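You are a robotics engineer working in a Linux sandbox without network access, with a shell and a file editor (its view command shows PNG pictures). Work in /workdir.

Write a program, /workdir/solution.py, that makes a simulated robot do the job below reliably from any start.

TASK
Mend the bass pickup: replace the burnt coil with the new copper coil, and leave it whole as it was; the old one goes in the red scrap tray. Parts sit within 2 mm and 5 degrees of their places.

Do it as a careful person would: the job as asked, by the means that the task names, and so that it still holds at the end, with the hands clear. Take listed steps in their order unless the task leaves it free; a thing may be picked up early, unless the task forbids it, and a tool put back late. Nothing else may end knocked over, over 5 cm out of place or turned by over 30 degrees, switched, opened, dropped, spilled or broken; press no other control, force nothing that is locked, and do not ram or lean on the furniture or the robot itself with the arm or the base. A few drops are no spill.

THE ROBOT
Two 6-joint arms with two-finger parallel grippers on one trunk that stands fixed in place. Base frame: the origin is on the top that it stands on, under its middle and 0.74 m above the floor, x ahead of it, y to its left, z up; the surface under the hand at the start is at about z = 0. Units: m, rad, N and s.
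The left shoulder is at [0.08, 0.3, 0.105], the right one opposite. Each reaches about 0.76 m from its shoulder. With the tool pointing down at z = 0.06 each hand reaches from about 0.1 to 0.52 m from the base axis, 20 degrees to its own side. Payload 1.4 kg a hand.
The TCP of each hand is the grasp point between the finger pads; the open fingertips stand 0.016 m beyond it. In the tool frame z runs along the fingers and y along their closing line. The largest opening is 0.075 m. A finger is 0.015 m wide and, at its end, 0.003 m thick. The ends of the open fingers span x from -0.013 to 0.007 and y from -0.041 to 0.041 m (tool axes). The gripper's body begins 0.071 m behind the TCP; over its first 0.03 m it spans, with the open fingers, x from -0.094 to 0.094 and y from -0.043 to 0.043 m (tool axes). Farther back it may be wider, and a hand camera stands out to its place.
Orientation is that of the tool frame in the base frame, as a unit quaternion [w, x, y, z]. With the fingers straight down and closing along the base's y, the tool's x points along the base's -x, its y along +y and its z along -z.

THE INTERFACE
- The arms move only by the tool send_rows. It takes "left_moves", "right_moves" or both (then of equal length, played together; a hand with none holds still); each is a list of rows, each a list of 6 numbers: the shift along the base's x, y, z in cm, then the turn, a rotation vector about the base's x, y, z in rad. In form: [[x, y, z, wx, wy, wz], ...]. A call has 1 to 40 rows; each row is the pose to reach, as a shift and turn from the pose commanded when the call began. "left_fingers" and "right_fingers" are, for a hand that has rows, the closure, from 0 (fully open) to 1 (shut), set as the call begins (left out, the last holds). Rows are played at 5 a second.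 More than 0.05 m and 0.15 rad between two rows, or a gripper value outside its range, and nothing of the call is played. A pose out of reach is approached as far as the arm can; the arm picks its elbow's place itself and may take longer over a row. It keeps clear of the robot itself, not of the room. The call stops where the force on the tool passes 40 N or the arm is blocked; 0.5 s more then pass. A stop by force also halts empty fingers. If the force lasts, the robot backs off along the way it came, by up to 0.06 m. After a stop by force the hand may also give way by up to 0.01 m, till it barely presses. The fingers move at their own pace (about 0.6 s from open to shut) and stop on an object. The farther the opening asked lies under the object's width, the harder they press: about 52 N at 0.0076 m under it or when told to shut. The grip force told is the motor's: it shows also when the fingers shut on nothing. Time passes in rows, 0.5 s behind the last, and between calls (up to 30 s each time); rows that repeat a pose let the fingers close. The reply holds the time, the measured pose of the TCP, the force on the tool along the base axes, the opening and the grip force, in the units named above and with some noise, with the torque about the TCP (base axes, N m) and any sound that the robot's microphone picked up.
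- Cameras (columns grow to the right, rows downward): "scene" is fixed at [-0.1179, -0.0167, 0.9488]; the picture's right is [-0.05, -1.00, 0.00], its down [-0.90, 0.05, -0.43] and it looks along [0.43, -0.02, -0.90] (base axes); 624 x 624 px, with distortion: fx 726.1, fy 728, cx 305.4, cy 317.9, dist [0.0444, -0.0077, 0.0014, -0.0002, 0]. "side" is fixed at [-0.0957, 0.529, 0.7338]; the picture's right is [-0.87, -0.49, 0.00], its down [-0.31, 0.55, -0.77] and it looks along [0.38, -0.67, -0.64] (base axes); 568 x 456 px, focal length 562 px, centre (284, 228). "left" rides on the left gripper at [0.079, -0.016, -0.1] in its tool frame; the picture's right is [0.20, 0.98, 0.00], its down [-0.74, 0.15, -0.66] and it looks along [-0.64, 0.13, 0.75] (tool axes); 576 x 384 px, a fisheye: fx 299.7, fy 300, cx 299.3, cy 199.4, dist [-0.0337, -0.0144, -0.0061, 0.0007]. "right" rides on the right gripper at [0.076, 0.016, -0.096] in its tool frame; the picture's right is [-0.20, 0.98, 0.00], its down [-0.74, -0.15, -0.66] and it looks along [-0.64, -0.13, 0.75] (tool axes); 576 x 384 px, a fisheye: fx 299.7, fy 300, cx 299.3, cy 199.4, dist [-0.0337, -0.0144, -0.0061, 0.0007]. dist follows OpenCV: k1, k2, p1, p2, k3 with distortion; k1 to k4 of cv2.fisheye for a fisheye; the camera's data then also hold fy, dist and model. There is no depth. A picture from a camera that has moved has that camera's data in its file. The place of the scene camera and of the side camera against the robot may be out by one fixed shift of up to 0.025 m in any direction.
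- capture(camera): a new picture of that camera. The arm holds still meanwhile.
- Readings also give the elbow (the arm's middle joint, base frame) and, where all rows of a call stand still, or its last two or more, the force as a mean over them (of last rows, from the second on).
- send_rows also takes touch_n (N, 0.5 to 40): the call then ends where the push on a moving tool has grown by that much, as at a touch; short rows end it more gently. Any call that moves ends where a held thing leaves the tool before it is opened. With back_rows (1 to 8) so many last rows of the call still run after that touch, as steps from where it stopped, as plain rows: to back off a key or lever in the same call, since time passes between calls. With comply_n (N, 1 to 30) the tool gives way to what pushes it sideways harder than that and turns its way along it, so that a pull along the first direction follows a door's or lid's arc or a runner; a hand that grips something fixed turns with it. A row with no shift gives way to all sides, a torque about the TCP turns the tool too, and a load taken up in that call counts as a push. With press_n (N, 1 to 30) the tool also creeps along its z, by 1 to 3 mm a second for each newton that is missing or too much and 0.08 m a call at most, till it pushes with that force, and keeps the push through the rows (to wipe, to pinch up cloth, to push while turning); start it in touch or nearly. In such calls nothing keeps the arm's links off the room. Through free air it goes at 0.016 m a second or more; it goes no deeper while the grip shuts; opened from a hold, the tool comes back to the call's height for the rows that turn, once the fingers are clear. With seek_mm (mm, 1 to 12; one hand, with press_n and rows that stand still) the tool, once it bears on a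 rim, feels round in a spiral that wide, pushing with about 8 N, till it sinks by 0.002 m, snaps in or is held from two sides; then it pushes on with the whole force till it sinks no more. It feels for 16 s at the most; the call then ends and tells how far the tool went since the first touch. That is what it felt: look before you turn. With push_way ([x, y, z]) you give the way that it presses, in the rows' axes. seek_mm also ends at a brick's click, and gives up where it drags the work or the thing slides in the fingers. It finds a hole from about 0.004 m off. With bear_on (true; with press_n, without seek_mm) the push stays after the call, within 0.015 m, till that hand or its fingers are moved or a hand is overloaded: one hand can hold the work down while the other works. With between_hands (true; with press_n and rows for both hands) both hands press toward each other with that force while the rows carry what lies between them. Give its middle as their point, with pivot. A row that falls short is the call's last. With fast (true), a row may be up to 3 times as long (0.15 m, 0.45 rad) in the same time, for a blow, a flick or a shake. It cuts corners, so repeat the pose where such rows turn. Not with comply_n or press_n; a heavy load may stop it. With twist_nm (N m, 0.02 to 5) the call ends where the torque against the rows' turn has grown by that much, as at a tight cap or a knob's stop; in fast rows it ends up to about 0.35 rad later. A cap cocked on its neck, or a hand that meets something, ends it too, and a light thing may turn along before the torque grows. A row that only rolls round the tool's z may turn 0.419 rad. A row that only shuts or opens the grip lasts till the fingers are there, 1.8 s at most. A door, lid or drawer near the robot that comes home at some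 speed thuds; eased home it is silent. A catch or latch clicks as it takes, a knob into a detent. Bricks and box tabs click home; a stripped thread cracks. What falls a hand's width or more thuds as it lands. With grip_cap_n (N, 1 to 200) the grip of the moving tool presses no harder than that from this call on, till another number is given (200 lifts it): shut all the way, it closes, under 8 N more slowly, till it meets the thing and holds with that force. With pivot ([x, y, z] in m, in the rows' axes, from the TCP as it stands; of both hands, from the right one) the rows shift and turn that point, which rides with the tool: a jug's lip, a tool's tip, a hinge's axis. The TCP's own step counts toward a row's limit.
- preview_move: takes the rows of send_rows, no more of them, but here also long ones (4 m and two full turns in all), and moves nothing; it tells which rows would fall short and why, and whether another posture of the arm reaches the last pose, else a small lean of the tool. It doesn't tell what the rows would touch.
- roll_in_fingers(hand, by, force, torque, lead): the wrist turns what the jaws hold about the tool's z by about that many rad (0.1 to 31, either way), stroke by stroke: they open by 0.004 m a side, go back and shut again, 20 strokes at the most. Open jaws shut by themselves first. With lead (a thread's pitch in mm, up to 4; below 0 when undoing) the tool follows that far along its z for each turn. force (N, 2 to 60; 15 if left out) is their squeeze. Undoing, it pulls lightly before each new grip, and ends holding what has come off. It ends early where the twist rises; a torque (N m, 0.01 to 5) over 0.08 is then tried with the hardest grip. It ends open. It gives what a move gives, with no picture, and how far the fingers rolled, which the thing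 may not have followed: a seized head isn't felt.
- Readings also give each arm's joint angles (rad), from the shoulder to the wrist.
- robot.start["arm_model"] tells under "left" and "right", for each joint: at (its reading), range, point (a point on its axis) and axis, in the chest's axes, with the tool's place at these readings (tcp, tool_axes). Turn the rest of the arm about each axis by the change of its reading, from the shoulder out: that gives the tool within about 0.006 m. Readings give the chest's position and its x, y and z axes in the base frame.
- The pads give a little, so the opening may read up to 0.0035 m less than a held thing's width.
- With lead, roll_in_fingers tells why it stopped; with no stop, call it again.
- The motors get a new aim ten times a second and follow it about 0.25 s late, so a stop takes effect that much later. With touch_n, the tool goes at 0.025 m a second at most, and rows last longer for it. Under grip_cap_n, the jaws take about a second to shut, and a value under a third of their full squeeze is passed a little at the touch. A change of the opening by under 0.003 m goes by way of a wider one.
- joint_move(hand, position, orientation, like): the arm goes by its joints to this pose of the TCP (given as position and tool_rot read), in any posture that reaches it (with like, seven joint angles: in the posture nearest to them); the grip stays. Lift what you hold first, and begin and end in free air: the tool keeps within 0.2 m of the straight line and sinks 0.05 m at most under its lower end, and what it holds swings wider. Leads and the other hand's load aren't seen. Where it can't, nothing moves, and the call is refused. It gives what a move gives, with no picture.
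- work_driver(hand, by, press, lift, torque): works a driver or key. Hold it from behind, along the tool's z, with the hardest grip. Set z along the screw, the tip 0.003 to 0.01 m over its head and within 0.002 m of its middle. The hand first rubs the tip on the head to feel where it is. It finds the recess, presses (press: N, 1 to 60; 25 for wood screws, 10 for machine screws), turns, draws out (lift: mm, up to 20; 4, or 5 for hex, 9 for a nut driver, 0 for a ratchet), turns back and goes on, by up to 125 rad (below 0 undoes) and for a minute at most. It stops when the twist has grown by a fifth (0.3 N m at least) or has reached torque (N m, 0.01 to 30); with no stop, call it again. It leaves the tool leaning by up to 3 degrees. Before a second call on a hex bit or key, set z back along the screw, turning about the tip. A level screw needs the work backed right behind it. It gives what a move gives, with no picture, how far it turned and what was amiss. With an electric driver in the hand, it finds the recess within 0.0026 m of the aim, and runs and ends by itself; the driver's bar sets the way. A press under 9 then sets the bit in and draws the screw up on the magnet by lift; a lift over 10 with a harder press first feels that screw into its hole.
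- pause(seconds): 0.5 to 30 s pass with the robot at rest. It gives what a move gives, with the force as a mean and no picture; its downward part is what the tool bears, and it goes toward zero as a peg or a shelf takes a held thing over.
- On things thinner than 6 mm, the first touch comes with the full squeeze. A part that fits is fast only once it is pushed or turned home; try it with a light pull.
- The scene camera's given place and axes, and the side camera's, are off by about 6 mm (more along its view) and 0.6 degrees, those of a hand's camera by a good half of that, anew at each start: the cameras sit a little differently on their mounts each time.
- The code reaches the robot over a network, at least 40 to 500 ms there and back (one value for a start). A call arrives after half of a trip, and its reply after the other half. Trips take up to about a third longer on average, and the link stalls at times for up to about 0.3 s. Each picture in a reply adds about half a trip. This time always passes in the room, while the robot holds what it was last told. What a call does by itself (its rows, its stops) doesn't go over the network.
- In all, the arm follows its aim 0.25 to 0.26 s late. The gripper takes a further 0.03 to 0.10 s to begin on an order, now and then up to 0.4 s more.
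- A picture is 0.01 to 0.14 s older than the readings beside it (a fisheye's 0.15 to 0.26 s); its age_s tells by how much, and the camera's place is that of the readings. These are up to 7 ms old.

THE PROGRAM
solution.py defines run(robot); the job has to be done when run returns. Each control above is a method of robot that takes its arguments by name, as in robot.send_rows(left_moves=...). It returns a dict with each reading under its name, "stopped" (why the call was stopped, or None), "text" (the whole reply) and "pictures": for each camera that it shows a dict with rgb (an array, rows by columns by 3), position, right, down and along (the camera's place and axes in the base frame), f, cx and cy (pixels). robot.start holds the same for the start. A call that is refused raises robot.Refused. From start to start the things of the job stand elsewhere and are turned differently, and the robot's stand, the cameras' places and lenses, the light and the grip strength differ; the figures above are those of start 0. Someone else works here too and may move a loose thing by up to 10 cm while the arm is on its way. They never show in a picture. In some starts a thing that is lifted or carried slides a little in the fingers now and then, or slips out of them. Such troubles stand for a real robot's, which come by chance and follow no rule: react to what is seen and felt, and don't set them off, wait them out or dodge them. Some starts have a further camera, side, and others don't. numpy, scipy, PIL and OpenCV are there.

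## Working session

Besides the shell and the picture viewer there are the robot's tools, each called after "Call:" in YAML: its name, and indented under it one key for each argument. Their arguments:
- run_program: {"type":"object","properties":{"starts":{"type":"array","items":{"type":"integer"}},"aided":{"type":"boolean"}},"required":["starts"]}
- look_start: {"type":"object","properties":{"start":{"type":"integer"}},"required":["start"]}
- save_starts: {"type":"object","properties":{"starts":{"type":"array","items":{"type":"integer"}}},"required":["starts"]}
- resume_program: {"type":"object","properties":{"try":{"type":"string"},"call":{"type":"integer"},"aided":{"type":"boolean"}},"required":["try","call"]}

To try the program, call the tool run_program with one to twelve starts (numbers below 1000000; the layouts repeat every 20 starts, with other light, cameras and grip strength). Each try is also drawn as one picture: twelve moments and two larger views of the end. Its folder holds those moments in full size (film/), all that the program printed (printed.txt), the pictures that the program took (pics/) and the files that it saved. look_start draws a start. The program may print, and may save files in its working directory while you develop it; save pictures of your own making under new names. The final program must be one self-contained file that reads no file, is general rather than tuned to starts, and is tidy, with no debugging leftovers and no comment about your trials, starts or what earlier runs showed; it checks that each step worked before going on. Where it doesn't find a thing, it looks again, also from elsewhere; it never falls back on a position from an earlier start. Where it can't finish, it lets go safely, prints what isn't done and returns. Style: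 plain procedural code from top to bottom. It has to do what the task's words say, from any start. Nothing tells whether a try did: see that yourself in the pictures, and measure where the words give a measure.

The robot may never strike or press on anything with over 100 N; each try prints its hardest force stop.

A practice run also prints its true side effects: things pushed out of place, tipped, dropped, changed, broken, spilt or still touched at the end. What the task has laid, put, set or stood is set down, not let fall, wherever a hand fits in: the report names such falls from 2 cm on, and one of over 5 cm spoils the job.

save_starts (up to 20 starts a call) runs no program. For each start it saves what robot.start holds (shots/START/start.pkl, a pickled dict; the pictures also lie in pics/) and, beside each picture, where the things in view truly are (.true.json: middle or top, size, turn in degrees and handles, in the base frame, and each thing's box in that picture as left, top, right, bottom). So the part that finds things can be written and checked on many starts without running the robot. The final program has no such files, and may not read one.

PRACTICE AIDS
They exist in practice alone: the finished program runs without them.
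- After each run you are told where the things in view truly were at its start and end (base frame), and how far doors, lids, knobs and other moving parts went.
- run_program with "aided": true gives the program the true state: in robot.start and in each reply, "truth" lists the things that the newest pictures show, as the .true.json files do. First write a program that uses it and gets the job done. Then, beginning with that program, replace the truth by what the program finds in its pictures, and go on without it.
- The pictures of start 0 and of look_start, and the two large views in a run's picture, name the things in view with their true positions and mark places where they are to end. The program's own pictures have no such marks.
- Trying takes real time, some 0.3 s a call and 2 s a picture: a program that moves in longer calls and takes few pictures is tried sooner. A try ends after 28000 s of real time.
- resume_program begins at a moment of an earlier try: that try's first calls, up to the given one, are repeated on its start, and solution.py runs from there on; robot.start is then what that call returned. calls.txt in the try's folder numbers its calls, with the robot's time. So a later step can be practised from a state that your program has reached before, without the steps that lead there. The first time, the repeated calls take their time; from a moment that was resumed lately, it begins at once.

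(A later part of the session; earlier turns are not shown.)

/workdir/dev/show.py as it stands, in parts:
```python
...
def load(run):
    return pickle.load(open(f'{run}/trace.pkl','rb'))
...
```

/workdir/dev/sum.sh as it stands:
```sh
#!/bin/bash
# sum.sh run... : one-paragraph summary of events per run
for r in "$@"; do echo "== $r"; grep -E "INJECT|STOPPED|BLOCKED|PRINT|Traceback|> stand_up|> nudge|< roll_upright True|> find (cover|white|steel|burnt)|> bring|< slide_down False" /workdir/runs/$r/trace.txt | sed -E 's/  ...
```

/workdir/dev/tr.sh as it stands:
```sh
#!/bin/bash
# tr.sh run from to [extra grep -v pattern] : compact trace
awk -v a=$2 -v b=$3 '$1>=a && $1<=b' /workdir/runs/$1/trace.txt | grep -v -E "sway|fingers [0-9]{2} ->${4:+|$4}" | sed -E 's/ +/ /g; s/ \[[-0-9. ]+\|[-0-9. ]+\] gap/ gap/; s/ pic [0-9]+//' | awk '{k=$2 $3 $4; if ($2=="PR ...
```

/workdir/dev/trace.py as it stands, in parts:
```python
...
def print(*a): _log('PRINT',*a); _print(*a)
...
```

Call:
run_program:
  starts: [23,44,48,30,54,35,58,51,20,22]
  aided: true

```text
start 23: the program ran to its end; ended at 560 s after 260 calls; force stops 0; side effects: none; picture: runs/018_start23/film.png
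truly, at the start (base frame, m): copper coil middle [0.129, -0.169, 0.006], turned 133.0 degrees; white taped coil middle [0.319, -0.165, 0.044], turned -90.0 degrees; blue pickup cover middle [0.319, -0.165, 0.039], turned -90.0 degrees; scrap top [0.334, -0.325, 0.004], turned 0.0 degrees; valve shield middle [0.429, 0.225, 0.03], turned -90.0 degrees; valve shield middle [0.429, 0.169, 0.03], turned -90.0 degrees; green pilot jewel middle [0.369, 0.225, 0.009], turned -90.0 degrees; red scrap tray middle [0.334, -0.325, 0.013], turned 0.0 degrees; valve shield middle [0.489, 0.225, 0.03], turned -90.0 degrees; pointer knob middle [0.309, 0.225, 0.008], turned -100.0 degrees; valve shield middle [0.429, 0.113, 0.03], turned -90.0 degrees; pointer knob middle [0.309, 0.169, 0.008], turned -145.0 degrees; red fuse cap middle [0.369, 0.113, 0.01], turned -90.0 degrees; pointer knob middle [0.309, 0.113, 0.008], turned -60.0 degrees; pointer knob middle [0.249, 0.225, 0.008], turned -70.0 degrees; pointer knob middle [0.249, 0.169, 0.008], turned -125.0 degrees
truly, at the end (base frame, m): copper coil middle [0.319, -0.165, 0.03], turned -90.0 degrees; white taped coil middle [0.319, -0.165, 0.044], turned -90.0 degrees; blue pickup cover middle [0.319, -0.165, 0.039], turned -90.0 degrees; burnt coil middle [0.329, -0.328, 0.01], turned 179.0 degrees; scrap top [0.334, -0.325, 0.004], turned 0.0 degrees; valve shield middle [0.429, 0.225, 0.03], turned -90.0 degrees; valve shield middle [0.429, 0.169, 0.03], turned -90.0 degrees; green pilot jewel middle [0.369, 0.225, 0.009], turned -90.0 degrees; valve shield middle [0.489, 0.225, 0.03], turned -90.0 degrees; pointer knob middle [0.309, 0.225, 0.008], turned -100.0 degrees; valve shield middle [0.429, 0.113, 0.03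], turned -90.0 degrees; pointer knob middle [0.309, 0.169, 0.008], turned -145.0 degrees; red scrap tray middle [0.334, -0.325, 0.013], turned 0.0 degrees; red fuse cap middle [0.369, 0.113, 0.01], turned -90.0 degrees; pointer knob middle [0.309, 0.113, 0.008], turned -60.0 degrees; pointer knob middle [0.249, 0.225, 0.008], turned -70.0 degrees
The white coil is not in the fingers.
The pickup is mended and the burnt coil is in the scrap tray.

start 44: the program ran to its end; ended at 532 s after 261 calls; force stops 0; side effects: none; picture: runs/018_start44/film.png
truly, at the start (base frame, m): copper coil middle [0.066, -0.143, 0.006], turned -72.0 degrees; blue pickup cover middle [0.269, -0.115, 0.039], turned -90.0 degrees; scrap top [0.284, -0.275, 0.004], turned 0.0 degrees; valve shield middle [0.379, 0.275, 0.03], turned -90.0 degrees; valve shield middle [0.439, 0.275, 0.03], turned -90.0 degrees; valve shield middle [0.379, 0.219, 0.03], turned -90.0 degrees; green pilot jewel middle [0.319, 0.275, 0.009], turned -90.0 degrees; valve shield middle [0.379, 0.163, 0.03], turned -90.0 degrees; red scrap tray middle [0.284, -0.275, 0.013], turned 0.0 degrees; pointer knob middle [0.259, 0.275, 0.008], turned -100.0 degrees; red fuse cap middle [0.319, 0.163, 0.01], turned -90.0 degrees; pointer knob middle [0.259, 0.219, 0.008], turned -145.0 degrees; red patch plug middle [0.31, -0.422, 0.007], turned -90.0 degrees; pointer knob middle [0.259, 0.163, 0.008], turned -60.0 degrees; pointer knob middle [0.199, 0.275, 0.008], turned -70.0 degrees; red patch plug middle [0.31, -0.464, 0.007], turned -90.0 degrees
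truly, at the end (base frame, m): copper coil middle [0.269, -0.115, 0.03], turned -90.0 degrees; blue pickup cover middle [0.269, -0.115, 0.039], turned -90.0 degrees; burnt coil middle [0.282, -0.276, 0.01], turned 180.0 degrees; scrap top [0.284, -0.275, 0.004], turned 0.0 degrees; valve shield middle [0.379, 0.275, 0.03], turned -90.0 degrees; valve shield middle [0.439, 0.275, 0.03], turned -90.0 degrees; valve shield middle [0.379, 0.219, 0.03], turned -90.0 degrees; green pilot jewel middle [0.319, 0.275, 0.009], turned -90.0 degrees; valve shield middle [0.379, 0.163, 0.03], turned -90.0 degrees; pointer knob middle [0.259, 0.275, 0.008], turned -100.0 degrees; red scrap tray middle [0.284, -0.275, 0.013], turned 0.0 degrees; red fuse cap middle [0.319, 0.163, 0.01], turned -90.0 degrees; pointer knob middle [0.259, 0.219, 0.008], turned -145.0 degrees; red patch plug middle [0.31, -0.422, 0.007], turned -90.0 degrees; pointer knob middle [0.259, 0.163, 0.008], turned -60.0 degrees; pointer knob middle [0.199, 0.275, 0.008], turned -70.0 degrees
The pickup is mended and the burnt coil is in the scrap tray.

start 48: the program ran to its end; ended at 485 s after 235 calls; force stops 0; side effects: none; picture: runs/018_start48/film.png
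truly, at the start (base frame, m): copper coil middle [0.411, -0.236, 0.006], turned 97.0 degrees; white taped coil middle [0.319, -0.215, 0.044], turned -90.0 degrees; blue pickup cover middle [0.319, -0.215, 0.039], turned -90.0 degrees; scrap top [0.334, -0.375, 0.004], turned 0.0 degrees; amplifier chassis middle [0.334, 0.4, 0.063], turned -90.0 degrees; red scrap tray middle [0.334, -0.375, 0.013], turned 0.0 degrees; valve shield middle [0.429, 0.175, 0.03], turned -90.0 degrees; green pilot jewel middle [0.369, 0.175, 0.009], turned -90.0 degrees; valve shield middle [0.489, 0.175, 0.03], turned -90.0 degrees; pointer knob middle [0.309, 0.175, 0.008], turned -100.0 degrees; valve shield middle [0.429, 0.119, 0.03], turned -90.0 degrees; pickup leaflet middle [0.597, -0.178, 0.133], turned -96.0 degrees; pointer knob middle [0.249, 0.175, 0.008], turned -70.0 degrees; pointer knob middle [0.309, 0.119, 0.008], turned -145.0 degrees; amplifier leaflet middle [0.633, 0.4, 0.133], turned -90.0 degrees; valve shield middle [0.429, 0.063, 0.03], turned -90.0 degrees
truly, at the end (base frame, m): copper coil middle [0.319, -0.215, 0.031], turned -90.0 degrees; white taped coil middle [0.319, -0.215, 0.044], turned -90.0 degrees; blue pickup cover middle [0.319, -0.215, 0.04], turned -90.0 degrees; burnt coil middle [0.332, -0.376, 0.01], turned 180.0 degrees; scrap top [0.334, -0.375, 0.004], turned 0.0 degrees; amplifier chassis middle [0.334, 0.4, 0.063], turned -90.0 degrees; valve shield middle [0.429, 0.175, 0.03], turned -90.0 degrees; red scrap tray middle [0.334, -0.375, 0.013], turned 0.0 degrees; green pilot jewel middle [0.369, 0.175, 0.009], turned -90.0 degrees; valve shield middle [0.489, 0.175, 0.03], turned -90.0 degrees; pointer knob middle [0.309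, 0.175, 0.008], turned -100.0 degrees; valve shield middle [0.429, 0.119, 0.03], turned -90.0 degrees; pickup leaflet middle [0.597, -0.178, 0.133], turned -96.0 degrees; pointer knob middle [0.249, 0.175, 0.008], turned -70.0 degrees; pointer knob middle [0.309, 0.119, 0.008], turned -145.0 degrees; amplifier leaflet middle [0.633, 0.4, 0.133], turned -90.0 degrees
The white coil is not in the fingers.
The pickup is mended and the burnt coil is in the scrap tray.

start 30: the program ran to its end; ended at 405 s after 200 calls; force stops 0; side effects: none; picture: runs/018_start30/film.png
truly, at the start (base frame, m): copper coil middle [0.158, -0.023, 0.006], turned -109.0 degrees; blue pickup cover middle [0.269, -0.115, 0.039], turned -90.0 degrees; scrap top [0.284, -0.275, 0.004], turned 0.0 degrees; valve shield middle [0.379, 0.275, 0.03], turned -90.0 degrees; valve shield middle [0.439, 0.275, 0.03], turned -90.0 degrees; valve shield middle [0.379, 0.219, 0.03], turned -90.0 degrees; green pilot jewel middle [0.319, 0.275, 0.009], turned -90.0 degrees; valve shield middle [0.379, 0.163, 0.03], turned -90.0 degrees; red scrap tray middle [0.284, -0.275, 0.013], turned 0.0 degrees; pointer knob middle [0.259, 0.275, 0.008], turned -100.0 degrees; red fuse cap middle [0.319, 0.163, 0.01], turned -90.0 degrees; pointer knob middle [0.259, 0.219, 0.008], turned -145.0 degrees; red patch plug middle [0.31, -0.422, 0.007], turned -90.0 degrees; pointer knob middle [0.259, 0.163, 0.008], turned -60.0 degrees; pointer knob middle [0.199, 0.275, 0.008], turned -70.0 degrees; red patch plug middle [0.31, -0.464, 0.007], turned -90.0 degrees
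truly, at the end (base frame, m): copper coil middle [0.269, -0.115, 0.03], turned -90.0 degrees; white taped coil middle [0.269, -0.115, 0.044], turned -90.0 degrees; blue pickup cover middle [0.269, -0.115, 0.039], turned -90.0 degrees; burnt coil middle [0.284, -0.275, 0.01], turned 180.0 degrees; scrap top [0.284, -0.275, 0.004], turned 0.0 degrees; valve shield middle [0.379, 0.275, 0.03], turned -90.0 degrees; valve shield middle [0.439, 0.275, 0.03], turned -90.0 degrees; valve shield middle [0.379, 0.219, 0.03], turned -90.0 degrees; green pilot jewel middle [0.319, 0.275, 0.009], turned -90.0 degrees; valve shield middle [0.379, 0.163, 0.03], turned -90.0 degrees; pointer knob middle [0.259, 0.275, 0.008], turned -100.0 degrees; red scrap tray middle [0.284, -0.275, 0.013], turned 0.0 degrees; red fuse cap middle [0.319, 0.163, 0.01], turned -90.0 degrees; pointer knob middle [0.259, 0.219, 0.008], turned -145.0 degrees; red patch plug middle [0.31, -0.422, 0.007], turned -90.0 degrees; pointer knob middle [0.259, 0.163, 0.008], turned -60.0 degrees
The pickup is mended and the burnt coil is in the scrap tray.

start 54: the program ran to its end; ended at 438 s after 225 calls; force stops 0; side effects: none; picture: runs/018_start54/film.png
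truly, at the start (base frame, m): copper coil middle [0.217, 0.049, 0.006], turned -112.0 degrees; blue pickup cover middle [0.269, -0.115, 0.039], turned -90.0 degrees; scrap top [0.284, -0.275, 0.004], turned 0.0 degrees; valve shield middle [0.379, 0.275, 0.03], turned -90.0 degrees; valve shield middle [0.439, 0.275, 0.03], turned -90.0 degrees; valve shield middle [0.379, 0.219, 0.03], turned -90.0 degrees; green pilot jewel middle [0.319, 0.275, 0.009], turned -90.0 degrees; valve shield middle [0.379, 0.163, 0.03], turned -90.0 degrees; red scrap tray middle [0.284, -0.275, 0.013], turned 0.0 degrees; pointer knob middle [0.259, 0.275, 0.008], turned -100.0 degrees; red fuse cap middle [0.319, 0.163, 0.01], turned -90.0 degrees; pointer knob middle [0.259, 0.219, 0.008], turned -145.0 degrees; red patch plug middle [0.31, -0.422, 0.007], turned -90.0 degrees; pickup leaflet middle [0.509, -0.124, 0.133], turned -92.0 degrees; pointer knob middle [0.259, 0.163, 0.008], turned -60.0 degrees; pointer knob middle [0.199, 0.275, 0.008], turned -70.0 degrees
truly, at the end (base frame, m): copper coil middle [0.269, -0.115, 0.03], turned -90.0 degrees; white taped coil middle [0.269, -0.115, 0.044], turned -90.0 degrees; blue pickup cover middle [0.269, -0.115, 0.039], turned -90.0 degrees; burnt coil middle [0.281, -0.275, 0.01], turned 180.0 degrees; scrap top [0.284, -0.275, 0.004], turned 0.0 degrees; valve shield middle [0.379, 0.275, 0.03], turned -90.0 degrees; valve shield middle [0.439, 0.275, 0.03], turned -90.0 degrees; valve shield middle [0.379, 0.219, 0.03], turned -90.0 degrees; green pilot jewel middle [0.319, 0.275, 0.009], turned -90.0 degrees; valve shield middle [0.379, 0.163, 0.03], turned -90.0 degrees; pointer knob middle [0.259, 0.275, 0.008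], turned -100.0 degrees; red scrap tray middle [0.284, -0.275, 0.013], turned 0.0 degrees; red fuse cap middle [0.319, 0.163, 0.01], turned -90.0 degrees; pointer knob middle [0.259, 0.219, 0.008], turned -145.0 degrees; pickup leaflet middle [0.509, -0.124, 0.133], turned -92.0 degrees; red patch plug middle [0.31, -0.422, 0.007], turned -90.0 degrees
The pickup is mended and the burnt coil is in the scrap tray.

start 35: the program ran to its end; ended at 447 s after 206 calls; force stops 0; side effects: none; picture: runs/018_start35/film.png
truly, at the start (base frame, m): copper coil middle [0.394, -0.101, 0.006], turned -54.0 degrees; white taped coil middle [0.269, -0.115, 0.044], turned -90.0 degrees; blue pickup cover middle [0.269, -0.115, 0.039], turned -90.0 degrees; scrap top [0.284, -0.275, 0.004], turned 0.0 degrees; valve shield middle [0.379, 0.275, 0.03], turned -90.0 degrees; valve shield middle [0.439, 0.275, 0.03], turned -90.0 degrees; valve shield middle [0.379, 0.219, 0.03], turned -90.0 degrees; green pilot jewel middle [0.319, 0.275, 0.009], turned -90.0 degrees; valve shield middle [0.379, 0.163, 0.03], turned -90.0 degrees; red scrap tray middle [0.284, -0.275, 0.013], turned 0.0 degrees; pointer knob middle [0.259, 0.275, 0.008], turned -100.0 degrees; red fuse cap middle [0.319, 0.163, 0.01], turned -90.0 degrees; pointer knob middle [0.259, 0.219, 0.008], turned -145.0 degrees; red patch plug middle [0.31, -0.422, 0.007], turned -90.0 degrees; pointer knob middle [0.259, 0.163, 0.008], turned -60.0 degrees; pointer knob middle [0.199, 0.275, 0.008], turned -70.0 degrees
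truly, at the end (base frame, m): copper coil middle [0.269, -0.115, 0.031], turned -90.0 degrees; white taped coil middle [0.269, -0.115, 0.044], turned -90.0 degrees; blue pickup cover middle [0.269, -0.115, 0.039], turned -90.0 degrees; burnt coil middle [0.283, -0.277, 0.01], turned 179.0 degrees; scrap top [0.284, -0.275, 0.004], turned 0.0 degrees; valve shield middle [0.379, 0.275, 0.03], turned -90.0 degrees; valve shield middle [0.439, 0.275, 0.03], turned -90.0 degrees; valve shield middle [0.379, 0.219, 0.03], turned -90.0 degrees; green pilot jewel middle [0.319, 0.275, 0.009], turned -90.0 degrees; valve shield middle [0.379, 0.163, 0.03], turned -90.0 degrees; pointer knob middle [0.259, 0.275, 0.008], turned -100.0 degrees; red fuse cap middle [0.319, 0.163, 0.01], turned -90.0 degrees; red scrap tray middle [0.284, -0.275, 0.013], turned 0.0 degrees; pointer knob middle [0.259, 0.219, 0.008], turned -145.0 degrees; red patch plug middle [0.31, -0.422, 0.007], turned -90.0 degrees; pointer knob middle [0.259, 0.163, 0.008], turned -60.0 degrees
The pickup is mended and the burnt coil is in the scrap tray.

start 58: the program ran to its end; ended at 437 s after 220 calls; force stops 0; side effects: none; picture: runs/018_start58/film.png
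truly, at the start (base frame, m): copper coil middle [0.127, 0.014, 0.006], turned -128.0 degrees; white taped coil middle [0.269, -0.115, 0.044], turned -90.0 degrees; blue pickup cover middle [0.269, -0.115, 0.039], turned -90.0 degrees; scrap top [0.284, -0.275, 0.004], turned 0.0 degrees; valve shield middle [0.379, 0.275, 0.03], turned -90.0 degrees; valve shield middle [0.439, 0.275, 0.03], turned -90.0 degrees; valve shield middle [0.379, 0.219, 0.03], turned -90.0 degrees; green pilot jewel middle [0.319, 0.275, 0.009], turned -90.0 degrees; valve shield middle [0.379, 0.163, 0.03], turned -90.0 degrees; red scrap tray middle [0.284, -0.275, 0.013], turned 0.0 degrees; pointer knob middle [0.259, 0.275, 0.008], turned -100.0 degrees; red fuse cap middle [0.319, 0.163, 0.01], turned -90.0 degrees; pointer knob middle [0.259, 0.219, 0.008], turned -145.0 degrees; red patch plug middle [0.31, -0.422, 0.007], turned -90.0 degrees; pointer knob middle [0.259, 0.163, 0.008], turned -60.0 degrees; pointer knob middle [0.199, 0.275, 0.008], turned -70.0 degrees
truly, at the end (base frame, m): copper coil middle [0.269, -0.115, 0.03], turned -90.0 degrees; white taped coil middle [0.269, -0.115, 0.044], turned -90.0 degrees; blue pickup cover middle [0.269, -0.115, 0.039], turned -90.0 degrees; burnt coil middle [0.281, -0.276, 0.01], turned 180.0 degrees; scrap top [0.284, -0.275, 0.004], turned 0.0 degrees; valve shield middle [0.379, 0.275, 0.03], turned -90.0 degrees; valve shield middle [0.439, 0.275, 0.03], turned -90.0 degrees; valve shield middle [0.379, 0.219, 0.03], turned -90.0 degrees; green pilot jewel middle [0.319, 0.275, 0.009], turned -90.0 degrees; valve shield middle [0.379, 0.163, 0.03], turned -90.0 degrees; pointer knob middle [0.259, 0.275, 0.008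], turned -100.0 degrees; red fuse cap middle [0.319, 0.163, 0.01], turned -90.0 degrees; pointer knob middle [0.259, 0.219, 0.008], turned -145.0 degrees; red scrap tray middle [0.284, -0.275, 0.013], turned 0.0 degrees; pointer knob middle [0.259, 0.163, 0.008], turned -60.0 degrees; red patch plug middle [0.31, -0.422, 0.007], turned -90.0 degrees
The pickup is mended and the burnt coil is in the scrap tray.

start 51: the program ran to its end; ended at 534 s after 276 calls; force stops 0; side effects: none; picture: runs/018_start51/film.png
truly, at the start (base frame, m): copper coil middle [0.372, -0.041, 0.006], turned 55.0 degrees; white taped coil middle [0.269, -0.115, 0.044], turned -90.0 degrees; blue pickup cover middle [0.269, -0.115, 0.039], turned -90.0 degrees; scrap top [0.177, -0.107, 0.004], turned 92.0 degrees; valve shield middle [0.379, 0.275, 0.03], turned -90.0 degrees; valve shield middle [0.439, 0.275, 0.03], turned -90.0 degrees; valve shield middle [0.379, 0.219, 0.03], turned -90.0 degrees; green pilot jewel middle [0.319, 0.275, 0.009], turned -90.0 degrees; valve shield middle [0.379, 0.163, 0.03], turned -90.0 degrees; pointer knob middle [0.259, 0.275, 0.008], turned -100.0 degrees; red fuse cap middle [0.319, 0.163, 0.01], turned -90.0 degrees; pointer knob middle [0.259, 0.219, 0.008], turned -145.0 degrees; red patch plug middle [0.31, -0.422, 0.007], turned -90.0 degrees; pointer knob middle [0.259, 0.163, 0.008], turned -60.0 degrees; pointer knob middle [0.199, 0.275, 0.008], turned -70.0 degrees; red patch plug middle [0.31, -0.464, 0.007], turned -90.0 degrees
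truly, at the end (base frame, m): copper coil middle [0.269, -0.115, 0.03], turned -90.0 degrees; blue pickup cover middle [0.269, -0.115, 0.039], turned -90.0 degrees; burnt coil middle [0.178, -0.109, 0.01], turned -87.0 degrees; scrap top [0.177, -0.107, 0.004], turned 92.0 degrees; valve shield middle [0.379, 0.275, 0.03], turned -90.0 degrees; valve shield middle [0.439, 0.275, 0.03], turned -90.0 degrees; valve shield middle [0.379, 0.219, 0.03], turned -90.0 degrees; green pilot jewel middle [0.319, 0.275, 0.009], turned -90.0 degrees; valve shield middle [0.379, 0.163, 0.03], turned -90.0 degrees; pointer knob middle [0.259, 0.275, 0.008], turned -100.0 degrees; red fuse cap middle [0.319, 0.163, 0.01], turned -90.0 degrees; pointer knob middle [0.259, 0.219, 0.008], turned -145.0 degrees; red patch plug middle [0.31, -0.422, 0.007], turned -90.0 degrees; pointer knob middle [0.259, 0.163, 0.008], turned -60.0 degrees; pointer knob middle [0.199, 0.275, 0.008], turned -70.0 degrees; pickup leaflet middle [0.559, -0.121, 0.133], turned -86.0 degrees
The steel screen is not in the fingers.
The pickup is mended and the burnt coil is in the scrap tray.

start 20: the program ran to its end; ended at 495 s after 243 calls; force stops 0; side effects: none; picture: runs/018_start20/film.png
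truly, at the start (base frame, m): copper coil middle [0.146, -0.047, 0.006], turned 101.0 degrees; white taped coil middle [0.269, -0.115, 0.044], turned -90.0 degrees; blue pickup cover middle [0.269, -0.115, 0.039], turned -90.0 degrees; scrap top [0.284, -0.275, 0.004], turned 0.0 degrees; valve shield middle [0.379, 0.275, 0.03], turned -90.0 degrees; valve shield middle [0.439, 0.275, 0.03], turned -90.0 degrees; valve shield middle [0.379, 0.219, 0.03], turned -90.0 degrees; green pilot jewel middle [0.319, 0.275, 0.009], turned -90.0 degrees; valve shield middle [0.379, 0.163, 0.03], turned -90.0 degrees; red scrap tray middle [0.284, -0.275, 0.013], turned 0.0 degrees; pointer knob middle [0.259, 0.275, 0.008], turned -100.0 degrees; red fuse cap middle [0.319, 0.163, 0.01], turned -90.0 degrees; pointer knob middle [0.259, 0.219, 0.008], turned -145.0 degrees; red patch plug middle [0.31, -0.422, 0.007], turned -90.0 degrees; pointer knob middle [0.259, 0.163, 0.008], turned -60.0 degrees; pointer knob middle [0.199, 0.275, 0.008], turned -70.0 degrees
truly, at the end (base frame, m): copper coil middle [0.269, -0.115, 0.031], turned -90.0 degrees; white taped coil middle [0.269, -0.115, 0.044], turned -90.0 degrees; blue pickup cover middle [0.269, -0.115, 0.039], turned -90.0 degrees; burnt coil middle [0.281, -0.276, 0.01], turned 180.0 degrees; scrap top [0.284, -0.275, 0.004], turned 0.0 degrees; valve shield middle [0.379, 0.275, 0.03], turned -90.0 degrees; valve shield middle [0.439, 0.275, 0.03], turned -90.0 degrees; valve shield middle [0.379, 0.219, 0.03], turned -90.0 degrees; green pilot jewel middle [0.319, 0.275, 0.009], turned -90.0 degrees; valve shield middle [0.379, 0.163, 0.03], turned -90.0 degrees; pointer knob middle [0.259, 0.275, 0.008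], turned -100.0 degrees; red scrap tray middle [0.284, -0.275, 0.013], turned 0.0 degrees; red fuse cap middle [0.319, 0.163, 0.01], turned -90.0 degrees; pointer knob middle [0.259, 0.219, 0.008], turned -145.0 degrees; red patch plug middle [0.31, -0.422, 0.007], turned -90.0 degrees; pointer knob middle [0.259, 0.163, 0.008], turned -60.0 degrees
The pickup is mended and the burnt coil is in the scrap tray.

start 22: the program ran to its end; ended at 392 s after 216 calls; force stops 0; side effects: none; picture: runs/018_start22/film.png
truly, at the start (base frame, m): copper coil middle [0.188, -0.082, 0.006], turned 104.0 degrees; white taped coil middle [0.319, -0.215, 0.044], turned -90.0 degrees; blue pickup cover middle [0.319, -0.215, 0.039], turned -90.0 degrees; scrap top [0.334, -0.375, 0.004], turned 0.0 degrees; amplifier chassis middle [0.334, 0.4, 0.063], turned -90.0 degrees; red scrap tray middle [0.334, -0.375, 0.013], turned 0.0 degrees; pointer knob middle [0.309, 0.175, 0.008], turned -100.0 degrees; green pilot jewel middle [0.369, 0.175, 0.009], turned -90.0 degrees; pointer knob middle [0.249, 0.175, 0.008], turned -70.0 degrees; valve shield middle [0.429, 0.175, 0.03], turned -90.0 degrees; pointer knob middle [0.309, 0.119, 0.008], turned -145.0 degrees; pointer knob middle [0.249, 0.119, 0.008], turned -125.0 degrees; valve shield middle [0.429, 0.119, 0.03], turned -90.0 degrees; valve shield middle [0.489, 0.175, 0.03], turned -90.0 degrees; red patch plug middle [0.36, -0.522, 0.007], turned -90.0 degrees; pointer knob middle [0.309, 0.063, 0.008], turned -60.0 degrees
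truly, at the end (base frame, m): copper coil middle [0.319, -0.215, 0.03], turned -90.0 degrees; white taped coil middle [0.319, -0.215, 0.044], turned -90.0 degrees; blue pickup cover middle [0.319, -0.215, 0.039], turned -90.0 degrees; burnt coil middle [0.333, -0.377, 0.01], turned 179.0 degrees; scrap top [0.334, -0.375, 0.004], turned 0.0 degrees; amplifier chassis middle [0.334, 0.4, 0.063], turned -90.0 degrees; red scrap tray middle [0.334, -0.375, 0.013], turned 0.0 degrees; pointer knob middle [0.309, 0.175, 0.008], turned -100.0 degrees; green pilot jewel middle [0.369, 0.175, 0.009], turned -90.0 degrees; pointer knob middle [0.249, 0.175, 0.008], turned -70.0 degrees; valve shield middle [0.429, 0.175, 0.03], turned -90.0 degrees; pointer knob middle [0.309, 0.119, 0.008], turned -145.0 degrees; pointer knob middle [0.249, 0.119, 0.008], turned -125.0 degrees; valve shield middle [0.429, 0.119, 0.03], turned -90.0 degrees; valve shield middle [0.489, 0.175, 0.03], turned -90.0 degrees; pointer knob middle [0.309, 0.063, 0.008], turned -60.0 degrees
The pickup is mended and the burnt coil is in the scrap tray.
```

```bash
cd /workdir; cp -r src /tmp/src_018; dev/sum.sh $(ls runs | grep ^018); cat > dev/final_truth.py <<'E'
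import pickle,sys,glob
for run in sorted(glob.glob('/workdir/runs/'+sys.argv[1]+'*')):
    last={}
    for f in pickle.load(open(run+'/trace.pkl','rb')):
        for t in f['truth'] or []:
            for k in ('copper','screen','white','cover','burnt'):
                if k in t['name'] and 'centre' in t: last[k]=(*[round(c*1000) for c in t['centre']],int(t['yaw']),t['tilt'])
    print(run.split('/')[-1],' '.join(f'{k}{v}' for k,v in sorted(last.items())).replace(', ',','))
E
python3 dev/final_truth.py 018
```

```text
== 018_start20
23 cover park | 38 white park | 53 screen park | 70 burnt scrap | 87 copper fit | 161 screen fit | 191 white fit | 219 cover fit | 241 PRINT The pickup is mended and the b | 
== 018_start22
23 cover park | 38 white park | 53 screen park | 68 burnt scrap | 85 copper fit | 129 screen fit | 158 white fit | 183 cover fit | 214 PRINT The pickup is mended and the b | 
== 018_start23
23 cover park | 40 white park | 58 screen park | 73 burnt scrap | 91 copper fit | 121 screen fit | 147 white fit | 158 STOPPED the held thing left the tool | 158 PRINT The white is not in the finger | 162 > stand_up white | 182 < roll_upright True | 222 cover fit | 258 PRINT The pickup is mended and the b | 
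== 018_start30
23 cover park | 38 white park | 53 screen park | 68 burnt scrap | 85 copper fit | 122 screen fit | 144 white fit | 173 cover fit | 198 PRINT The pickup is mended and the b | 
== 018_start35
23 cover park | 38 white park | 53 screen park | 71 burnt scrap | 88 copper fit | 119 screen fit | 150 white fit | 180 cover fit | 204 PRINT The pickup is mended and the b | 
== 018_start44
23 cover park | 42 white park | 58 screen park | 74 burnt scrap | 91 copper fit | 157 screen fit | 193 white fit | 225 cover fit | 259 PRINT The pickup is mended and the b | 
== 018_start48
23 cover park | 38 white park | 53 screen park | 68 burnt scrap | 85 copper fit | 114 screen fit | 137 white fit | 150 STOPPED the held thing left the tool | 150 PRINT The white is not in the finger | 156 > stand_up white | 181 < roll_upright True | 208 cover fit | 233 PRINT The pickup is mended and the b | 
== 018_start51
21 cover park | 36 white park | 71 screen park | 89 burnt scrap | 106 copper fit | 165 screen fit | 177 STOPPED the held thing left the tool | 177 PRINT The screen is not in the finge | 210 white fit | 242 cover fit | 274 PRINT The pickup is mended and the b | 
== 018_start54
21 cover park | 36 white park | 51 screen park | 89 burnt scrap | 108 copper fit | 137 screen fit | 165 white fit | 187 cover fit | 223 PRINT The pickup is mended and the b | 
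== 018_start58
23 cover park | 38 white park | 53 screen park | 70 burnt scrap | 87 copper fit | 108 < slide_down False | 128 screen fit | 163 white fit | 191 cover fit | 218 PRINT The pickup is mended and the b | 
018_start20 burnt(281,-276,10,180,0) copper(269,-115,31,-90,0) cover(269,-115,39,-90,0) screen(269,-115,40,-90,0) white(269,-115,44,-90,0)
018_start22 burnt(333,-377,10,179,0) copper(319,-215,30,-90,0) cover(319,-215,39,-90,0) screen(319,-215,40,-90,0) white(319,-215,44,-90,0)
018_start23 burnt(329,-328,10,179,0) copper(319,-165,30,-90,0) cover(319,-165,39,-90,0) screen(319,-165,40,-90,0) white(319,-165,44,-90,0)
018_start30 burnt(284,-275,10,180,0) copper(269,-115,30,-90,0) cover(269,-115,39,-90,0) screen(269,-115,40,-90,0) white(269,-115,44,-90,0)
018_start35 burnt(283,-277,10,179,0) copper(269,-115,31,-90,0) cover(269,-115,39,-90,0) screen(269,-115,40,-90,0) white(269,-115,44,-90,0)
018_start44 burnt(282,-276,10,180,0) copper(269,-115,30,-90,0) cover(269,-115,39,-90,0) screen(269,-115,40,-90,0) white(269,-115,44,-90,0)
018_start48 burnt(332,-376,10,180,0) copper(319,-215,31,-90,0) cover(319,-215,40,-90,0) screen(319,-215,40,-90,0) white(319,-215,44,-90,0)
018_start51 burnt(178,-109,10,-87,0) copper(269,-115,30,-90,0) cover(269,-115,39,-90,0) screen(269,-115,40,-90,0) white(269,-115,44,-90,0)
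018_start54 burnt(281,-275,10,180,0) copper(269,-115,30,-90,0) cover(269,-115,39,-90,0) screen(269,-115,40,-90,0) white(269,-115,44,-90,0)
018_start58 burnt(281,-276,10,180,0) copper(269,-115,30,-90,0) cover(269,-115,39,-90,0) screen(269,-115,40,-90,0) white(269,-115,44,-90,0)
```

```bash
cd /workdir && W=165 dev/tr.sh 018_start23 147 163 "choose_grip"; echo; W=165 dev/tr.sh 018_start48 143 157 "choose_grip"; echo;  W=165 dev/tr.sh 018_start51 171 183 choose_grip
```

```text
147 see holder (324.4 -163.1 0.7 h-91.0 t0.2) 98/100 
147 see steel screen (324.2 -163.1 36.0 h-91.2 t0.3) 74/90 rel[0.05 -0.05 35.32 | 0.1 0.0 -0.2] true [319, -165, 40] -90.0 0
147 > bring white coil fit is_fitted
147 > take white coil
149 move (402.8 -223.6 95.0 h-91.0 t0.0) gap 38.1 t 322
150 see burnt coil None 0/0/0 true [329, -328, 10] 179.0 0
150 see burnt coil None 39/37/47 38/37/47 28/27/32 true [329, -328, 10] 179.0 0
150 see white coil (403.5 -199.5 -2.3 h-91.0 t0.2) 75/59/100 true [397, -199, 7] -90.0 0
152 move (403.5 -199.5 46.7 h-91.0 t0.0) gap 38.1 t 326
153 see white coil (403.5 -195.8 -2.9 h-90.7 t0.3) 79/65/100 true [397, -199, 7] -90.0 0
154 move (403.5 -195.8 32.1 h-90.7 t0.0) gap 38.1 t 327
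155 move (403.5 -195.8 21.1 h-90.7 t0.0) gap 38.1 t 329
157 fingers 0 -> 17.5
158 STOPPED stopped in row 9 (right hand): the held thing left the tool; the commanded pose is now the measured one
158 move (403.5 -195.8 63.7 h-90.7 t0.0) gap 0.0 t 338
158 PRINT The white coil is not in the fingers.
159 > locate white coil
160 see white coil None 12/14/28 true [416, -198, 9] -90.0 90
160 see white coil* None 35/0 true [416, -198, 9] -90.0 90
161 move (402.4 -219.7 95.0 h-90.3 t0.0) gap 38.1 t 342
162 see white coil None 18/18/0 true [416, -198, 9] -90.0 90
162 see white coil* None 35/0 true [416, -198, 9] -90.0 90
162 see white coil (420.3 -201.0 0.6 h-91.0 t0.2) 32/34/100 29/27/89 22/23/100 true [416, -198, 9] -90.0 90
162 see white coil* (421.3 -202.4 2.1 h88.9 t0.2) 89/100 71/89 75/84 true [416, -198, 9] -90.0 90
162 > stand_up white coil
162 > top_direction white coil
163 move (396.3 -202.0 88.0 h178.9 t0.0) gap 38.1 t 348

143 see white coil (456.1 -177.6 -2.0 h-90.6 t0.2) 88/73/100 true [464, -173, 7] -90.0 0
144 move (456.1 -177.6 33.0 h-90.6 t0.0) gap 37.4 t 287
145 move (456.1 -177.6 22.0 h-90.6 t0.0) gap 37.4 t 288
147 fingers 0 -> 17.3
148 move (456.1 -177.6 64.4 h-90.6 t0.0) gap 17.3 t 297
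149 see white coil (455.9 -178.2 36.8 h-90.6 t0.6) grip[0.75 0.00 -24.54 | -0.1 -0.2 -0.0] true [465, -172, 45] -90.0 1
149 > fit view
150 STOPPED stopped in row 15 (right hand): the held thing left the tool; the commanded pose is now the measured one
150 PRINT The white coil is not in the fingers.
150 move (310.0 -219.7 82.1 h-90.7 t0.2) gap 0.0 t 302
151 > locate white coil
152 see holder (310.3 -219.6 -0.1 h-90.5 t0.1) 96/100 
152 see white coil None 44/42/0 true [435, -220, 9] -101.0 90
152 see white coil None 33/30/39 true [435, -220, 9] -101.0 90
152 see white coil* None 39/4 true [435, -220, 9] -101.0 90
153 move (310.1 -245.9 95.0 h-90.6 t0.0) gap 38.1 t 305
154 see holder (310.5 -219.3 0.6 h-90.6 t0.1) 71/100 
154 see white coil None 47/47/7 true [435, -220, 9] -101.0 90
154 see white coil None 33/31/29 true [435, -220, 9] -101.0 90
154 see white coil* None 40/11 true [435, -220, 9] -101.0 90
154 see white coil None 25/22/84 25/24/75 20/19/69 true [435, -220, 9] -101.0 90
154 see white coil* (423.3 -239.4 1.3 h78.4 t0.5) 70/93 57/77 44/64 true [435, -220, 9] -101.0 90
154 see white coil None 43/40/19 38/35/21 36/31/22 true [435, -220, 9] -101.0 90
154 see white coil* None 74/16 63/14 54/15 true [435, -220, 9] -101.0 90
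155 move (291.3 -204.7 95.0 h139.4 t0.0) gap 38.1 t 316
156 see holder (309.6 -218.1 0.2 h-90.9 t0.1) 98/100 
156 see white coil None 27/29/39 true [435, -220, 9] -101.0 90
156 see white coil None 43/40/9 true [435, -220, 9] -101.0 90
156 see white coil* None 67/0 true [435, -220, 9] -101.0 90
156 see white coil (417.3 -223.6 0.1 h-122.6 t0.1) 22/47/87 53/50/41 34/33/36 true [435, -220, 9] -101.0 90
156 see white coil* (423.4 -225.6 1.1 h76.3 t0.2) 92/100 54/50 59/16 true [435, -220, 9] -101.0 90
156 > stand_up white coil
156 > top_direction white coil
157 move (399.1 -219.7 88.0 h166.3 t0.0) gap 38.1 t 320

171 see steel screen (180.3 29.2 1.9 h-90.2 t1.1) 70/100 true [175, 27, 4] -90.0 0
172 move (180.3 29.2 30.9 h-90.2 t0.0) gap 41.2 t 319
173 move (180.3 29.2 20.2 h-90.2 t0.0) gap 41.2 t 320
176 fingers 0 -> 20.9
177 STOPPED stopped in row 8 (right hand): the held thing left the tool; the commanded pose is now the measured one
177 move (180.3 29.2 58.1 h-90.2 t0.0) gap 0.0 t 332
177 PRINT The steel screen is not in the fingers.
178 > locate steel screen
179 see steel screen (180.2 29.1 40.0 h-89.4 t2.7) 34/96 true [179, 30, 4] -89.0 0
179 see steel screen* (180.7 31.1 37.8 h-89.1 t1.7) 39/88 true [179, 30, 4] -89.0 0
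180 move (180.8 4.7 95.0 h-89.8 t0.0) gap 41.4 t 336
181 see steel screen (180.3 29.5 37.3 h-89.5 t4.0) 37/86 true [179, 30, 4] -89.0 0
181 see steel screen* None 37/79 true [179, 30, 4] -89.0 0
181 see steel screen (186.6 29.4 2.1 h90.7 t0.6) 72/100 55/95 50/92 true [179, 30, 4] -89.0 0
181 see steel screen* (260.2 11.6 -0.3 h88.6 t0.0) 65/96 65/94 59/100 true [179, 30, 4] -89.0 0
181 > take steel screen
183 move (186.9 4.4 95.0 h-89.3 t0.0) gap 41.4 t 341
```

```bash
cd /workdir && W=150 dev/tr.sh 018_start51 36 71 "choose_grip"; echo; W=150 dev/tr.sh 018_start54 51 89 "choose_grip"; echo;  W=150 dev/tr.sh 018_start58 98 125 choose_grip
```

```text
 36 see cover (381.8 -143.7 -0.7 h-89.9 t0.5) 69/100 true [376, -140, 14] -90.0 0
 36 see cover* (382.9 -142.8 -5.7 h-89.9 t1.1) 86/100 true [376, -140, 14] -90.0 0
 36 see cover** None 22/100 true [376, -140, 14] -90.0 0
 36 > bring white coil park is_parked
 36 > take white coil
 38 move (274.6 -116.1 79.7 h-90.2 t0.0) gap 37.9 t 74
 39 see holder (275.1 -115.7 -0.4 h-90.3 t0.3) 97/99 
 39 see white coil (275.4 -115.7 36.1 h-90.3 t0.3) 86/75/100 rel[-0.21 0.39 36.49 | 0.1 -0.4 -0.1] true [269, -115, 44] -90.0 0
 40 move (275.0 -115.9 71.6 h-90.3 t0.0) gap 37.9 t 75
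 41 move (275.0 -115.9 60.6 h-90.3 t0.0) gap 37.9 t 76
 42 fingers 0 -> 17.4
 43 move (275.0 -115.9 81.3 h-90.3 t0.0) gap 17.4 t 80
 44 see white coil (276.6 -115.7 57.7 h-90.5 t1.0) rel[-0.30 1.64 58.07 | 0.1 0.8 -0.2] grip[0.51 -0.02 -23.45 | 0.0 0.9 -0.1] true [270, -113, 65] -9
 44 > park view
 44 > set_down (150.1 44.3 0.0 h-90.5 t0.0)
 45 move (150.1 45.1 35.4 h-90.4 t0.9) gap 17.4 t 85
 46 see white coil (150.2 44.1 9.7 h-90.9 t0.6) grip[0.60 0.14 -23.47 | -0.0 0.7 -0.5] true [145, 44, 13] -91.0 2
 46 see white coil (150.1 43.8 10.0 h-91.0 t1.1) grip[0.88 0.05 -23.15 | 0.0 0.3 -0.5] true [145, 44, 13] -91.0 2
 47 move (150.1 45.2 21.1 h-89.9 t0.3) gap 17.4 t 87
 50 move (151.4 42.4 49.5 h-90.2 t0.7) gap 38.4 t 91
 50 < set_down True
 50 > locate white coil
 51 see white coil (151.0 40.1 5.3 h-90.7 t0.2) 68/53/100 true [145, 41, 7] -90.0 0
 51 see white coil* (153.2 42.6 2.4 h-90.8 t0.5) 71/89 true [145, 41, 7] -90.0 0
 51 > take white coil
 53 move (150.7 15.1 95.0 h-90.7 t0.0) gap 38.4 t 94
 54 see white coil (152.2 42.6 0.8 h-90.3 t2.5) 69/56/100 true [145, 41, 7] -90.0 0
 56 move (152.3 42.4 49.8 h-90.3 t0.0) gap 38.4 t 97
 57 see white coil (149.7 44.4 0.8 h-90.3 t2.5) 70/56/100 true [145, 41, 7] -90.0 0
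 58 move (149.7 44.2 35.8 h-90.3 t0.0) gap 38.4 t 98
 59 move (149.7 44.2 24.8 h-90.3 t0.0) gap 38.4 t 100
 62 fingers 0 -> 17.4
 63 move (149.7 44.2 63.6 h-90.3 t0.0) gap 17.4 t 112
 64 see white coil (150.1 40.2 38.0 h-90.7 t1.0) grip[2.96 -0.06 -22.33 | 0.1 1.4 0.2] true [143, 40, 42] -91.0 1
 64 see white coil (150.1 40.0 38.3 h-90.8 t0.8) grip[3.15 -0.11 -22.07 | 0.1 1.2 0.2] true [143, 40, 42] -91.0 1
 64 > park view
 64 > set_down (277.6 29.3 0.0 h-90.8 t0.0)
 65 move (277.8 32.9 34.0 h-90.9 t1.2) gap 17.4 t 116
 66 see white coil (276.3 28.8 12.4 h-91.1 t0.3) grip[3.25 -0.01 -22.00 | 0.1 1.1 -0.0] true [269, 30, 18] -91.0 1
 66 see white coil (276.2 28.5 12.8 h-91.2 t0.5) grip[3.56 -0.11 -21.53 | 0.1 0.7 -0.1] true [269, 30, 18] -91.0 1
 67 move (277.8 33.1 19.5 h-90.7 t0.7) gap 17.4 t 119
 70 move (274.8 33.2 47.0 h-90.5 t1.2) gap 38.4 t 123
 70 < set_down True
 70 > locate white coil
 71 see white coil (274.2 28.7 3.3 h-90.7 t0.5) 69/56/100 true [269, 30, 7] -90.0 0
 71 see white coil* (276.3 30.8 1.0 h-90.9 t0.6) 69/88 true [269, 30, 7] -90.0 0
 71 > bring steel screen park is_parked
 71 > take steel screen

 51 see white coil (351.5 -113.3 -0.3 h-90.9 t0.2) 86/73/100 true [348, -112, 7] -90.0 0
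 51 see white coil* (354.0 -110.4 -3.5 h-90.9 t0.5) 68/88 true [348, -112, 7] -90.0 0
 51 > bring steel screen park is_parked
 51 > take steel screen
 53 move (273.9 -115.7 79.6 h-90.6 t0.0) gap 41.4 t 104
 54 see holder (272.8 -115.3 -0.2 h-90.6 t0.2) 97/100 
 54 see steel screen (273.5 -114.7 35.2 h-90.6 t0.4) 85/97 rel[-0.65 0.78 35.47 | -0.1 0.3 -0.0] true [269, -115, 39] -90.0 0
 55 move (272.7 -115.3 64.8 h-90.6 t0.0) gap 41.4 t 105
 56 move (272.7 -115.3 54.1 h-90.6 t0.0) gap 41.4 t 106
 57 fingers 0 -> 20.7
 58 move (272.7 -115.3 76.1 h-90.6 t0.0) gap 20.7 t 111
 59 see steel screen (274.6 -115.1 56.9 h-90.5 t0.2) rel[-0.24 1.90 57.10 | 0.1 -0.1 0.2] grip[-0.89 0.01 -18.17 | -0.0 -0.1 0.2] true [269, -114, 61]
 59 > park view
 59 > set_down (110.3 104.7 0.0 h-90.5 t0.0)
 60 move (110.3 103.8 30.2 h-90.7 t0.1) gap 20.7 t 116
 61 see steel screen (106.7 105.5 12.9 h-90.3 t1.3) grip[-1.16 0.07 -18.21 | 0.1 0.6 0.2] true [105, 102, 11] -90.0 1
 62 move (110.2 103.8 16.2 h-90.7 t0.6) gap 20.7 t 118
 65 move (109.1 103.7 46.8 h-90.5 t0.1) gap 41.8 t 122
 65 < set_down True
 65 > locate steel screen
 66 see steel screen (109.4 103.8 5.9 h-90.4 t0.7) 76/99 true [106, 102, 4] -90.0 0
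 66 see steel screen* (112.3 104.1 4.7 h-90.2 t0.6) 50/93 true [106, 102, 4] -90.0 0
 66 > take steel screen
 68 move (109.2 78.8 95.0 h-90.4 t0.0) gap 41.8 t 126
 69 see copper coil (224.1 50.1 -0.1 h-112.3 t0.8) 73/64/100 true [217, 49, 6] -112.0 0
 69 see steel screen (111.2 104.4 4.9 h-90.6 t0.6) 68/100 true [106, 102, 4] -90.0 0
 71 move (111.2 104.4 47.9 h-90.6 t0.0) gap 41.8 t 130
 72 see steel screen (109.3 105.5 5.9 h-90.1 t1.0) 77/99 true [106, 102, 4] -90.0 0
 73 move (109.4 105.4 34.9 h-90.1 t0.0) gap 41.8 t 131
 74 move (109.4 105.4 24.2 h-90.1 t0.0) gap 41.8 t 132
 78 fingers 0 -> 20.4
 79 move (109.4 105.4 58.4 h-90.1 t0.0) gap 20.4 t 148
 80 see steel screen (110.1 101.8 36.5 h-90.2 t0.3) grip[2.93 -0.06 -20.39 | -0.2 0.6 0.0] true [106, 100, 34] -90.0 1
 80 > park view
 81 move (274.0 -5.3 85.0 h-90.6 t0.0) gap 20.4 t 152
 82 > set_down (357.8 -15.3 0.0 h-90.8 t0.0)
 83 move (357.8 -12.1 32.4 h-90.8 t0.6) gap 20.4 t 156
 84 see steel screen (356.2 -16.4 9.8 h-90.9 t0.2) grip[2.88 -0.09 -20.54 | -0.2 0.8 0.1] true [351, -15, 14] -90.0 1
 85 move (357.9 -12.1 18.5 h-90.9 t0.9) gap 20.4 t 158
 88 move (355.7 -11.8 43.4 h-90.8 t0.9) gap 41.4 t 161
 88 < set_down True
 88 > locate steel screen
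 89 see steel screen (354.9 -15.3 0.9 h-90.7 t0.6) 82/100 true [352, -15, 4] -90.0 0
 89 see steel screen* (357.9 -15.1 -0.5 h-90.6 t0.4) 47/95 true [352, -15, 4] -90.0 0
 89 > bring burnt coil scrap is_scrapped
 89 > take burnt coil

 98 see copper coil (114.4 13.9 34.9 h-129.2 t0.5) grip[-0.54 -0.01 -19.77 | -0.1 0.7 0.1] true [128, 13, 40] -128.0 1
 98 > fit view
 99 move (255.4 -117.6 75.8 h-91.5 t0.8) gap 19.9 t 163
 99 > line_up 55.0
100 see holder (256.1 -119.1 -0.6 h-91.5 t0.2) 96/100 
100 see copper coil (257.8 -116.5 53.6 h-91.7 t0.4) rel[-2.50 1.76 54.20 | 0.1 -0.2 -0.2] grip[-0.24 -0.10 -19.33 | -0.1 0.5 0.1] true [270, -113, 61]
104 see holder (255.7 -118.5 0.1 h-91.5 t0.1) 96/100 
104 see copper coil (255.8 -118.5 55.1 h-91.5 t0.2) rel[0.12 0.31 54.97 | 0.1 -0.0 -0.1] grip[-0.13 -0.08 -19.27 | -0.1 0.4 0.1] true [269, -116, 62] 
104 < line_up True
104 > slide_down copper coil
108 < slide_down False
109 move (255.6 -118.4 76.4 h-91.5 t0.5) gap 20.0 t 198
110 move (255.6 -118.4 76.4 h-91.5 t0.5) gap 20.0 t 200
110 > line_up 55.0
111 see holder (256.2 -118.6 -0.9 h-91.7 t0.1) 97/100 
111 see copper coil (256.1 -118.1 58.4 h-91.1 t0.3) rel[-0.42 0.03 59.29 | 0.1 0.2 0.6] grip[-0.20 -0.11 -18.98 | 0.0 0.6 0.2] true [269, -115, 66] -9
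115 see holder (255.7 -118.5 0.2 h-91.6 t0.1) 97/100 
115 see copper coil (256.1 -118.8 54.5 h-92.0 t0.1) rel[0.20 0.53 54.26 | -0.2 0.1 -0.4] grip[-0.17 -0.10 -18.95 | 0.0 0.7 0.2] true [269, -116, 61] -
119 see holder (255.1 -118.3 0.2 h-91.5 t0.1) 96/100 
119 see copper coil (255.1 -117.7 54.7 h-91.4 t0.1) rel[-0.59 0.12 54.54 | -0.0 0.0 0.1] grip[-0.14 -0.14 -18.92 | 0.1 0.6 0.1] true [269, -115, 61] -
119 < line_up True
119 > slide_down copper coil
123 < slide_down True
124 see holder (256.0 -118.7 -0.0 h-91.5 t0.1) 94/99 
124 see copper coil (256.1 -119.6 25.9 h-92.1 t1.2) rel[0.83 0.20 25.89 | 0.2 -1.1 -0.5] grip[1.20 -0.04 -17.08 | 0.1 -0.7 -0.2] true [269, -115, 31] 
124 see copper coil (256.0 -120.0 26.5 h-92.2 t1.6) rel[1.27 0.10 26.54 | 0.2 -1.5 -0.6] grip[1.65 -0.13 -16.44 | 0.1 -1.1 -0.3] true [269, -115, 31] 
```

```bash
cd /workdir && for r in $(ls runs | grep -E "^01[4-8]"); do if grep -q -E "top_direction (white|copper)" runs/$r/trace.txt; then echo "== $r"; grep -E "INJECT (white|copper)|STOPPED|< top_direction|> top_direction|< roll_upright|> take (white|copper)|see (white|copper) coil.* \(" runs/$r/trace.txt | sed -E 's/ +/ /g; s/ pic [0-9]+//; s/ (rel|grip)\[[^]]*\]//g' | awk '/INJECT|STOPPED/{print prev; print substr($0,1,70); next} /> top_direction (white|copper)/{print prev; on=1; next} /< top_direction/&&on{print; next} /< roll_upright True/&&on{w=1; next} w&&/see/{print; w=0; on=0} /see/{prev=$0}' | cut -c1-130; fi; done
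```

```text
== 014_start15
 46 see white coil (262.6 -118.6 57.2 h-89.9 t0.1) true [269, -115, 64] -90.0 0
 46 INJECT white coil (5, -30, 45) (0, 0, 10)
 66 see white coil* (206.6 -119.6 -3.2 h93.3 t0.2) 98/100 97/100 95/100 true [212, -119, 9] -86.0 90
 68 < top_direction [0.99 0.06 0.11]
 80 see white coil* (209.7 -147.9 7.0 h84.8 t8.0) 98/100 98/100 90/100 true [215, -142, 9] -95.0 90
 82 < top_direction [ 0.99 -0.09 0.13]
 94 see white coil* (212.6 -128.0 -4.7 h87.5 t2.8) 99/100 98/100 98/100 true [217, -130, 9] -92.0 90
 96 < top_direction [ 1. -0.02 0.1 ]
108 see white coil* (222.8 -107.6 0.7 h90.7 t9.2) 97/100 93/100 89/100 true [226, -106, 9] -89.0 90
110 < top_direction [1. 0.04 0.03]
122 see white coil* (219.4 -94.9 7.0 h88.7 t0.6) 97/100 97/100 97/100 true [225, -84, 9] -91.0 90
124 < top_direction [ 0.99 -0.04 0.1 ]
136 see white coil* (220.5 -84.9 -2.2 h88.7 t1.0) 97/100 80/89 76/89 true [225, -84, 9] -91.0 90
138 < top_direction [ 1. -0.03 0.02]
150 see white coil* (217.8 -116.8 -3.0 h97.9 t4.4) 97/100 96/100 96/100 true [222, -115, 9] -82.0 90
152 < top_direction [0.99 0.14 0.03]
164 see white coil* (219.8 -137.1 5.4 h92.2 t6.5) 97/100 97/100 97/100 true [225, -131, 9] -87.0 90
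166 < top_direction [1. 0.05 0.02]
178 see white coil* (202.5 -97.0 1.6 h87.7 t3.1) 96/100 91/100 86/100 true [208, -93, 9] -92.0 90
180 < top_direction [ 1. -0.04 -0.02]
192 see white coil* (208.3 -125.1 -2.0 h80.1 t0.3) 95/100 87/89 72/89 true [213, -123, 9] -100.0 90
194 < top_direction [ 0.99 -0.14 0.09]
== 018_start23
153 see white coil (403.5 -195.8 -2.9 h-90.7 t0.3) 79/65/100 true [397, -199, 7] -90.0 0
158 STOPPED stopped in row 9 (right hand): the held thing left the too
162 see white coil* (421.3 -202.4 2.1 h88.9 t0.2) 89/100 71/89 75/84 true [416, -198, 9] -90.0 90
164 < top_direction [ 1. -0.03 0.02]
186 see white coil (270.0 4.6 0.9 h-61.7 t0.2) 53/64/100 44/44/84 40/40/82 true [264, -1, 7] -61.0 0
== 018_start48
149 see white coil (455.9 -178.2 36.8 h-90.6 t0.6) true [465, -172, 45] -90.0 1
150 STOPPED stopped in row 15 (right hand): the held thing left the to
156 see white coil* (423.4 -225.6 1.1 h76.3 t0.2) 92/100 54/50 59/16 true [435, -220, 9] -101.0 90
158 < top_direction [-0.98 0.22 -0.02]
185 see white coil (341.8 -42.0 0.4 h108.1 t0.3) 92/71/100 55/56/84 47/46/78 true [347, -38, 7] 109.0 0
```

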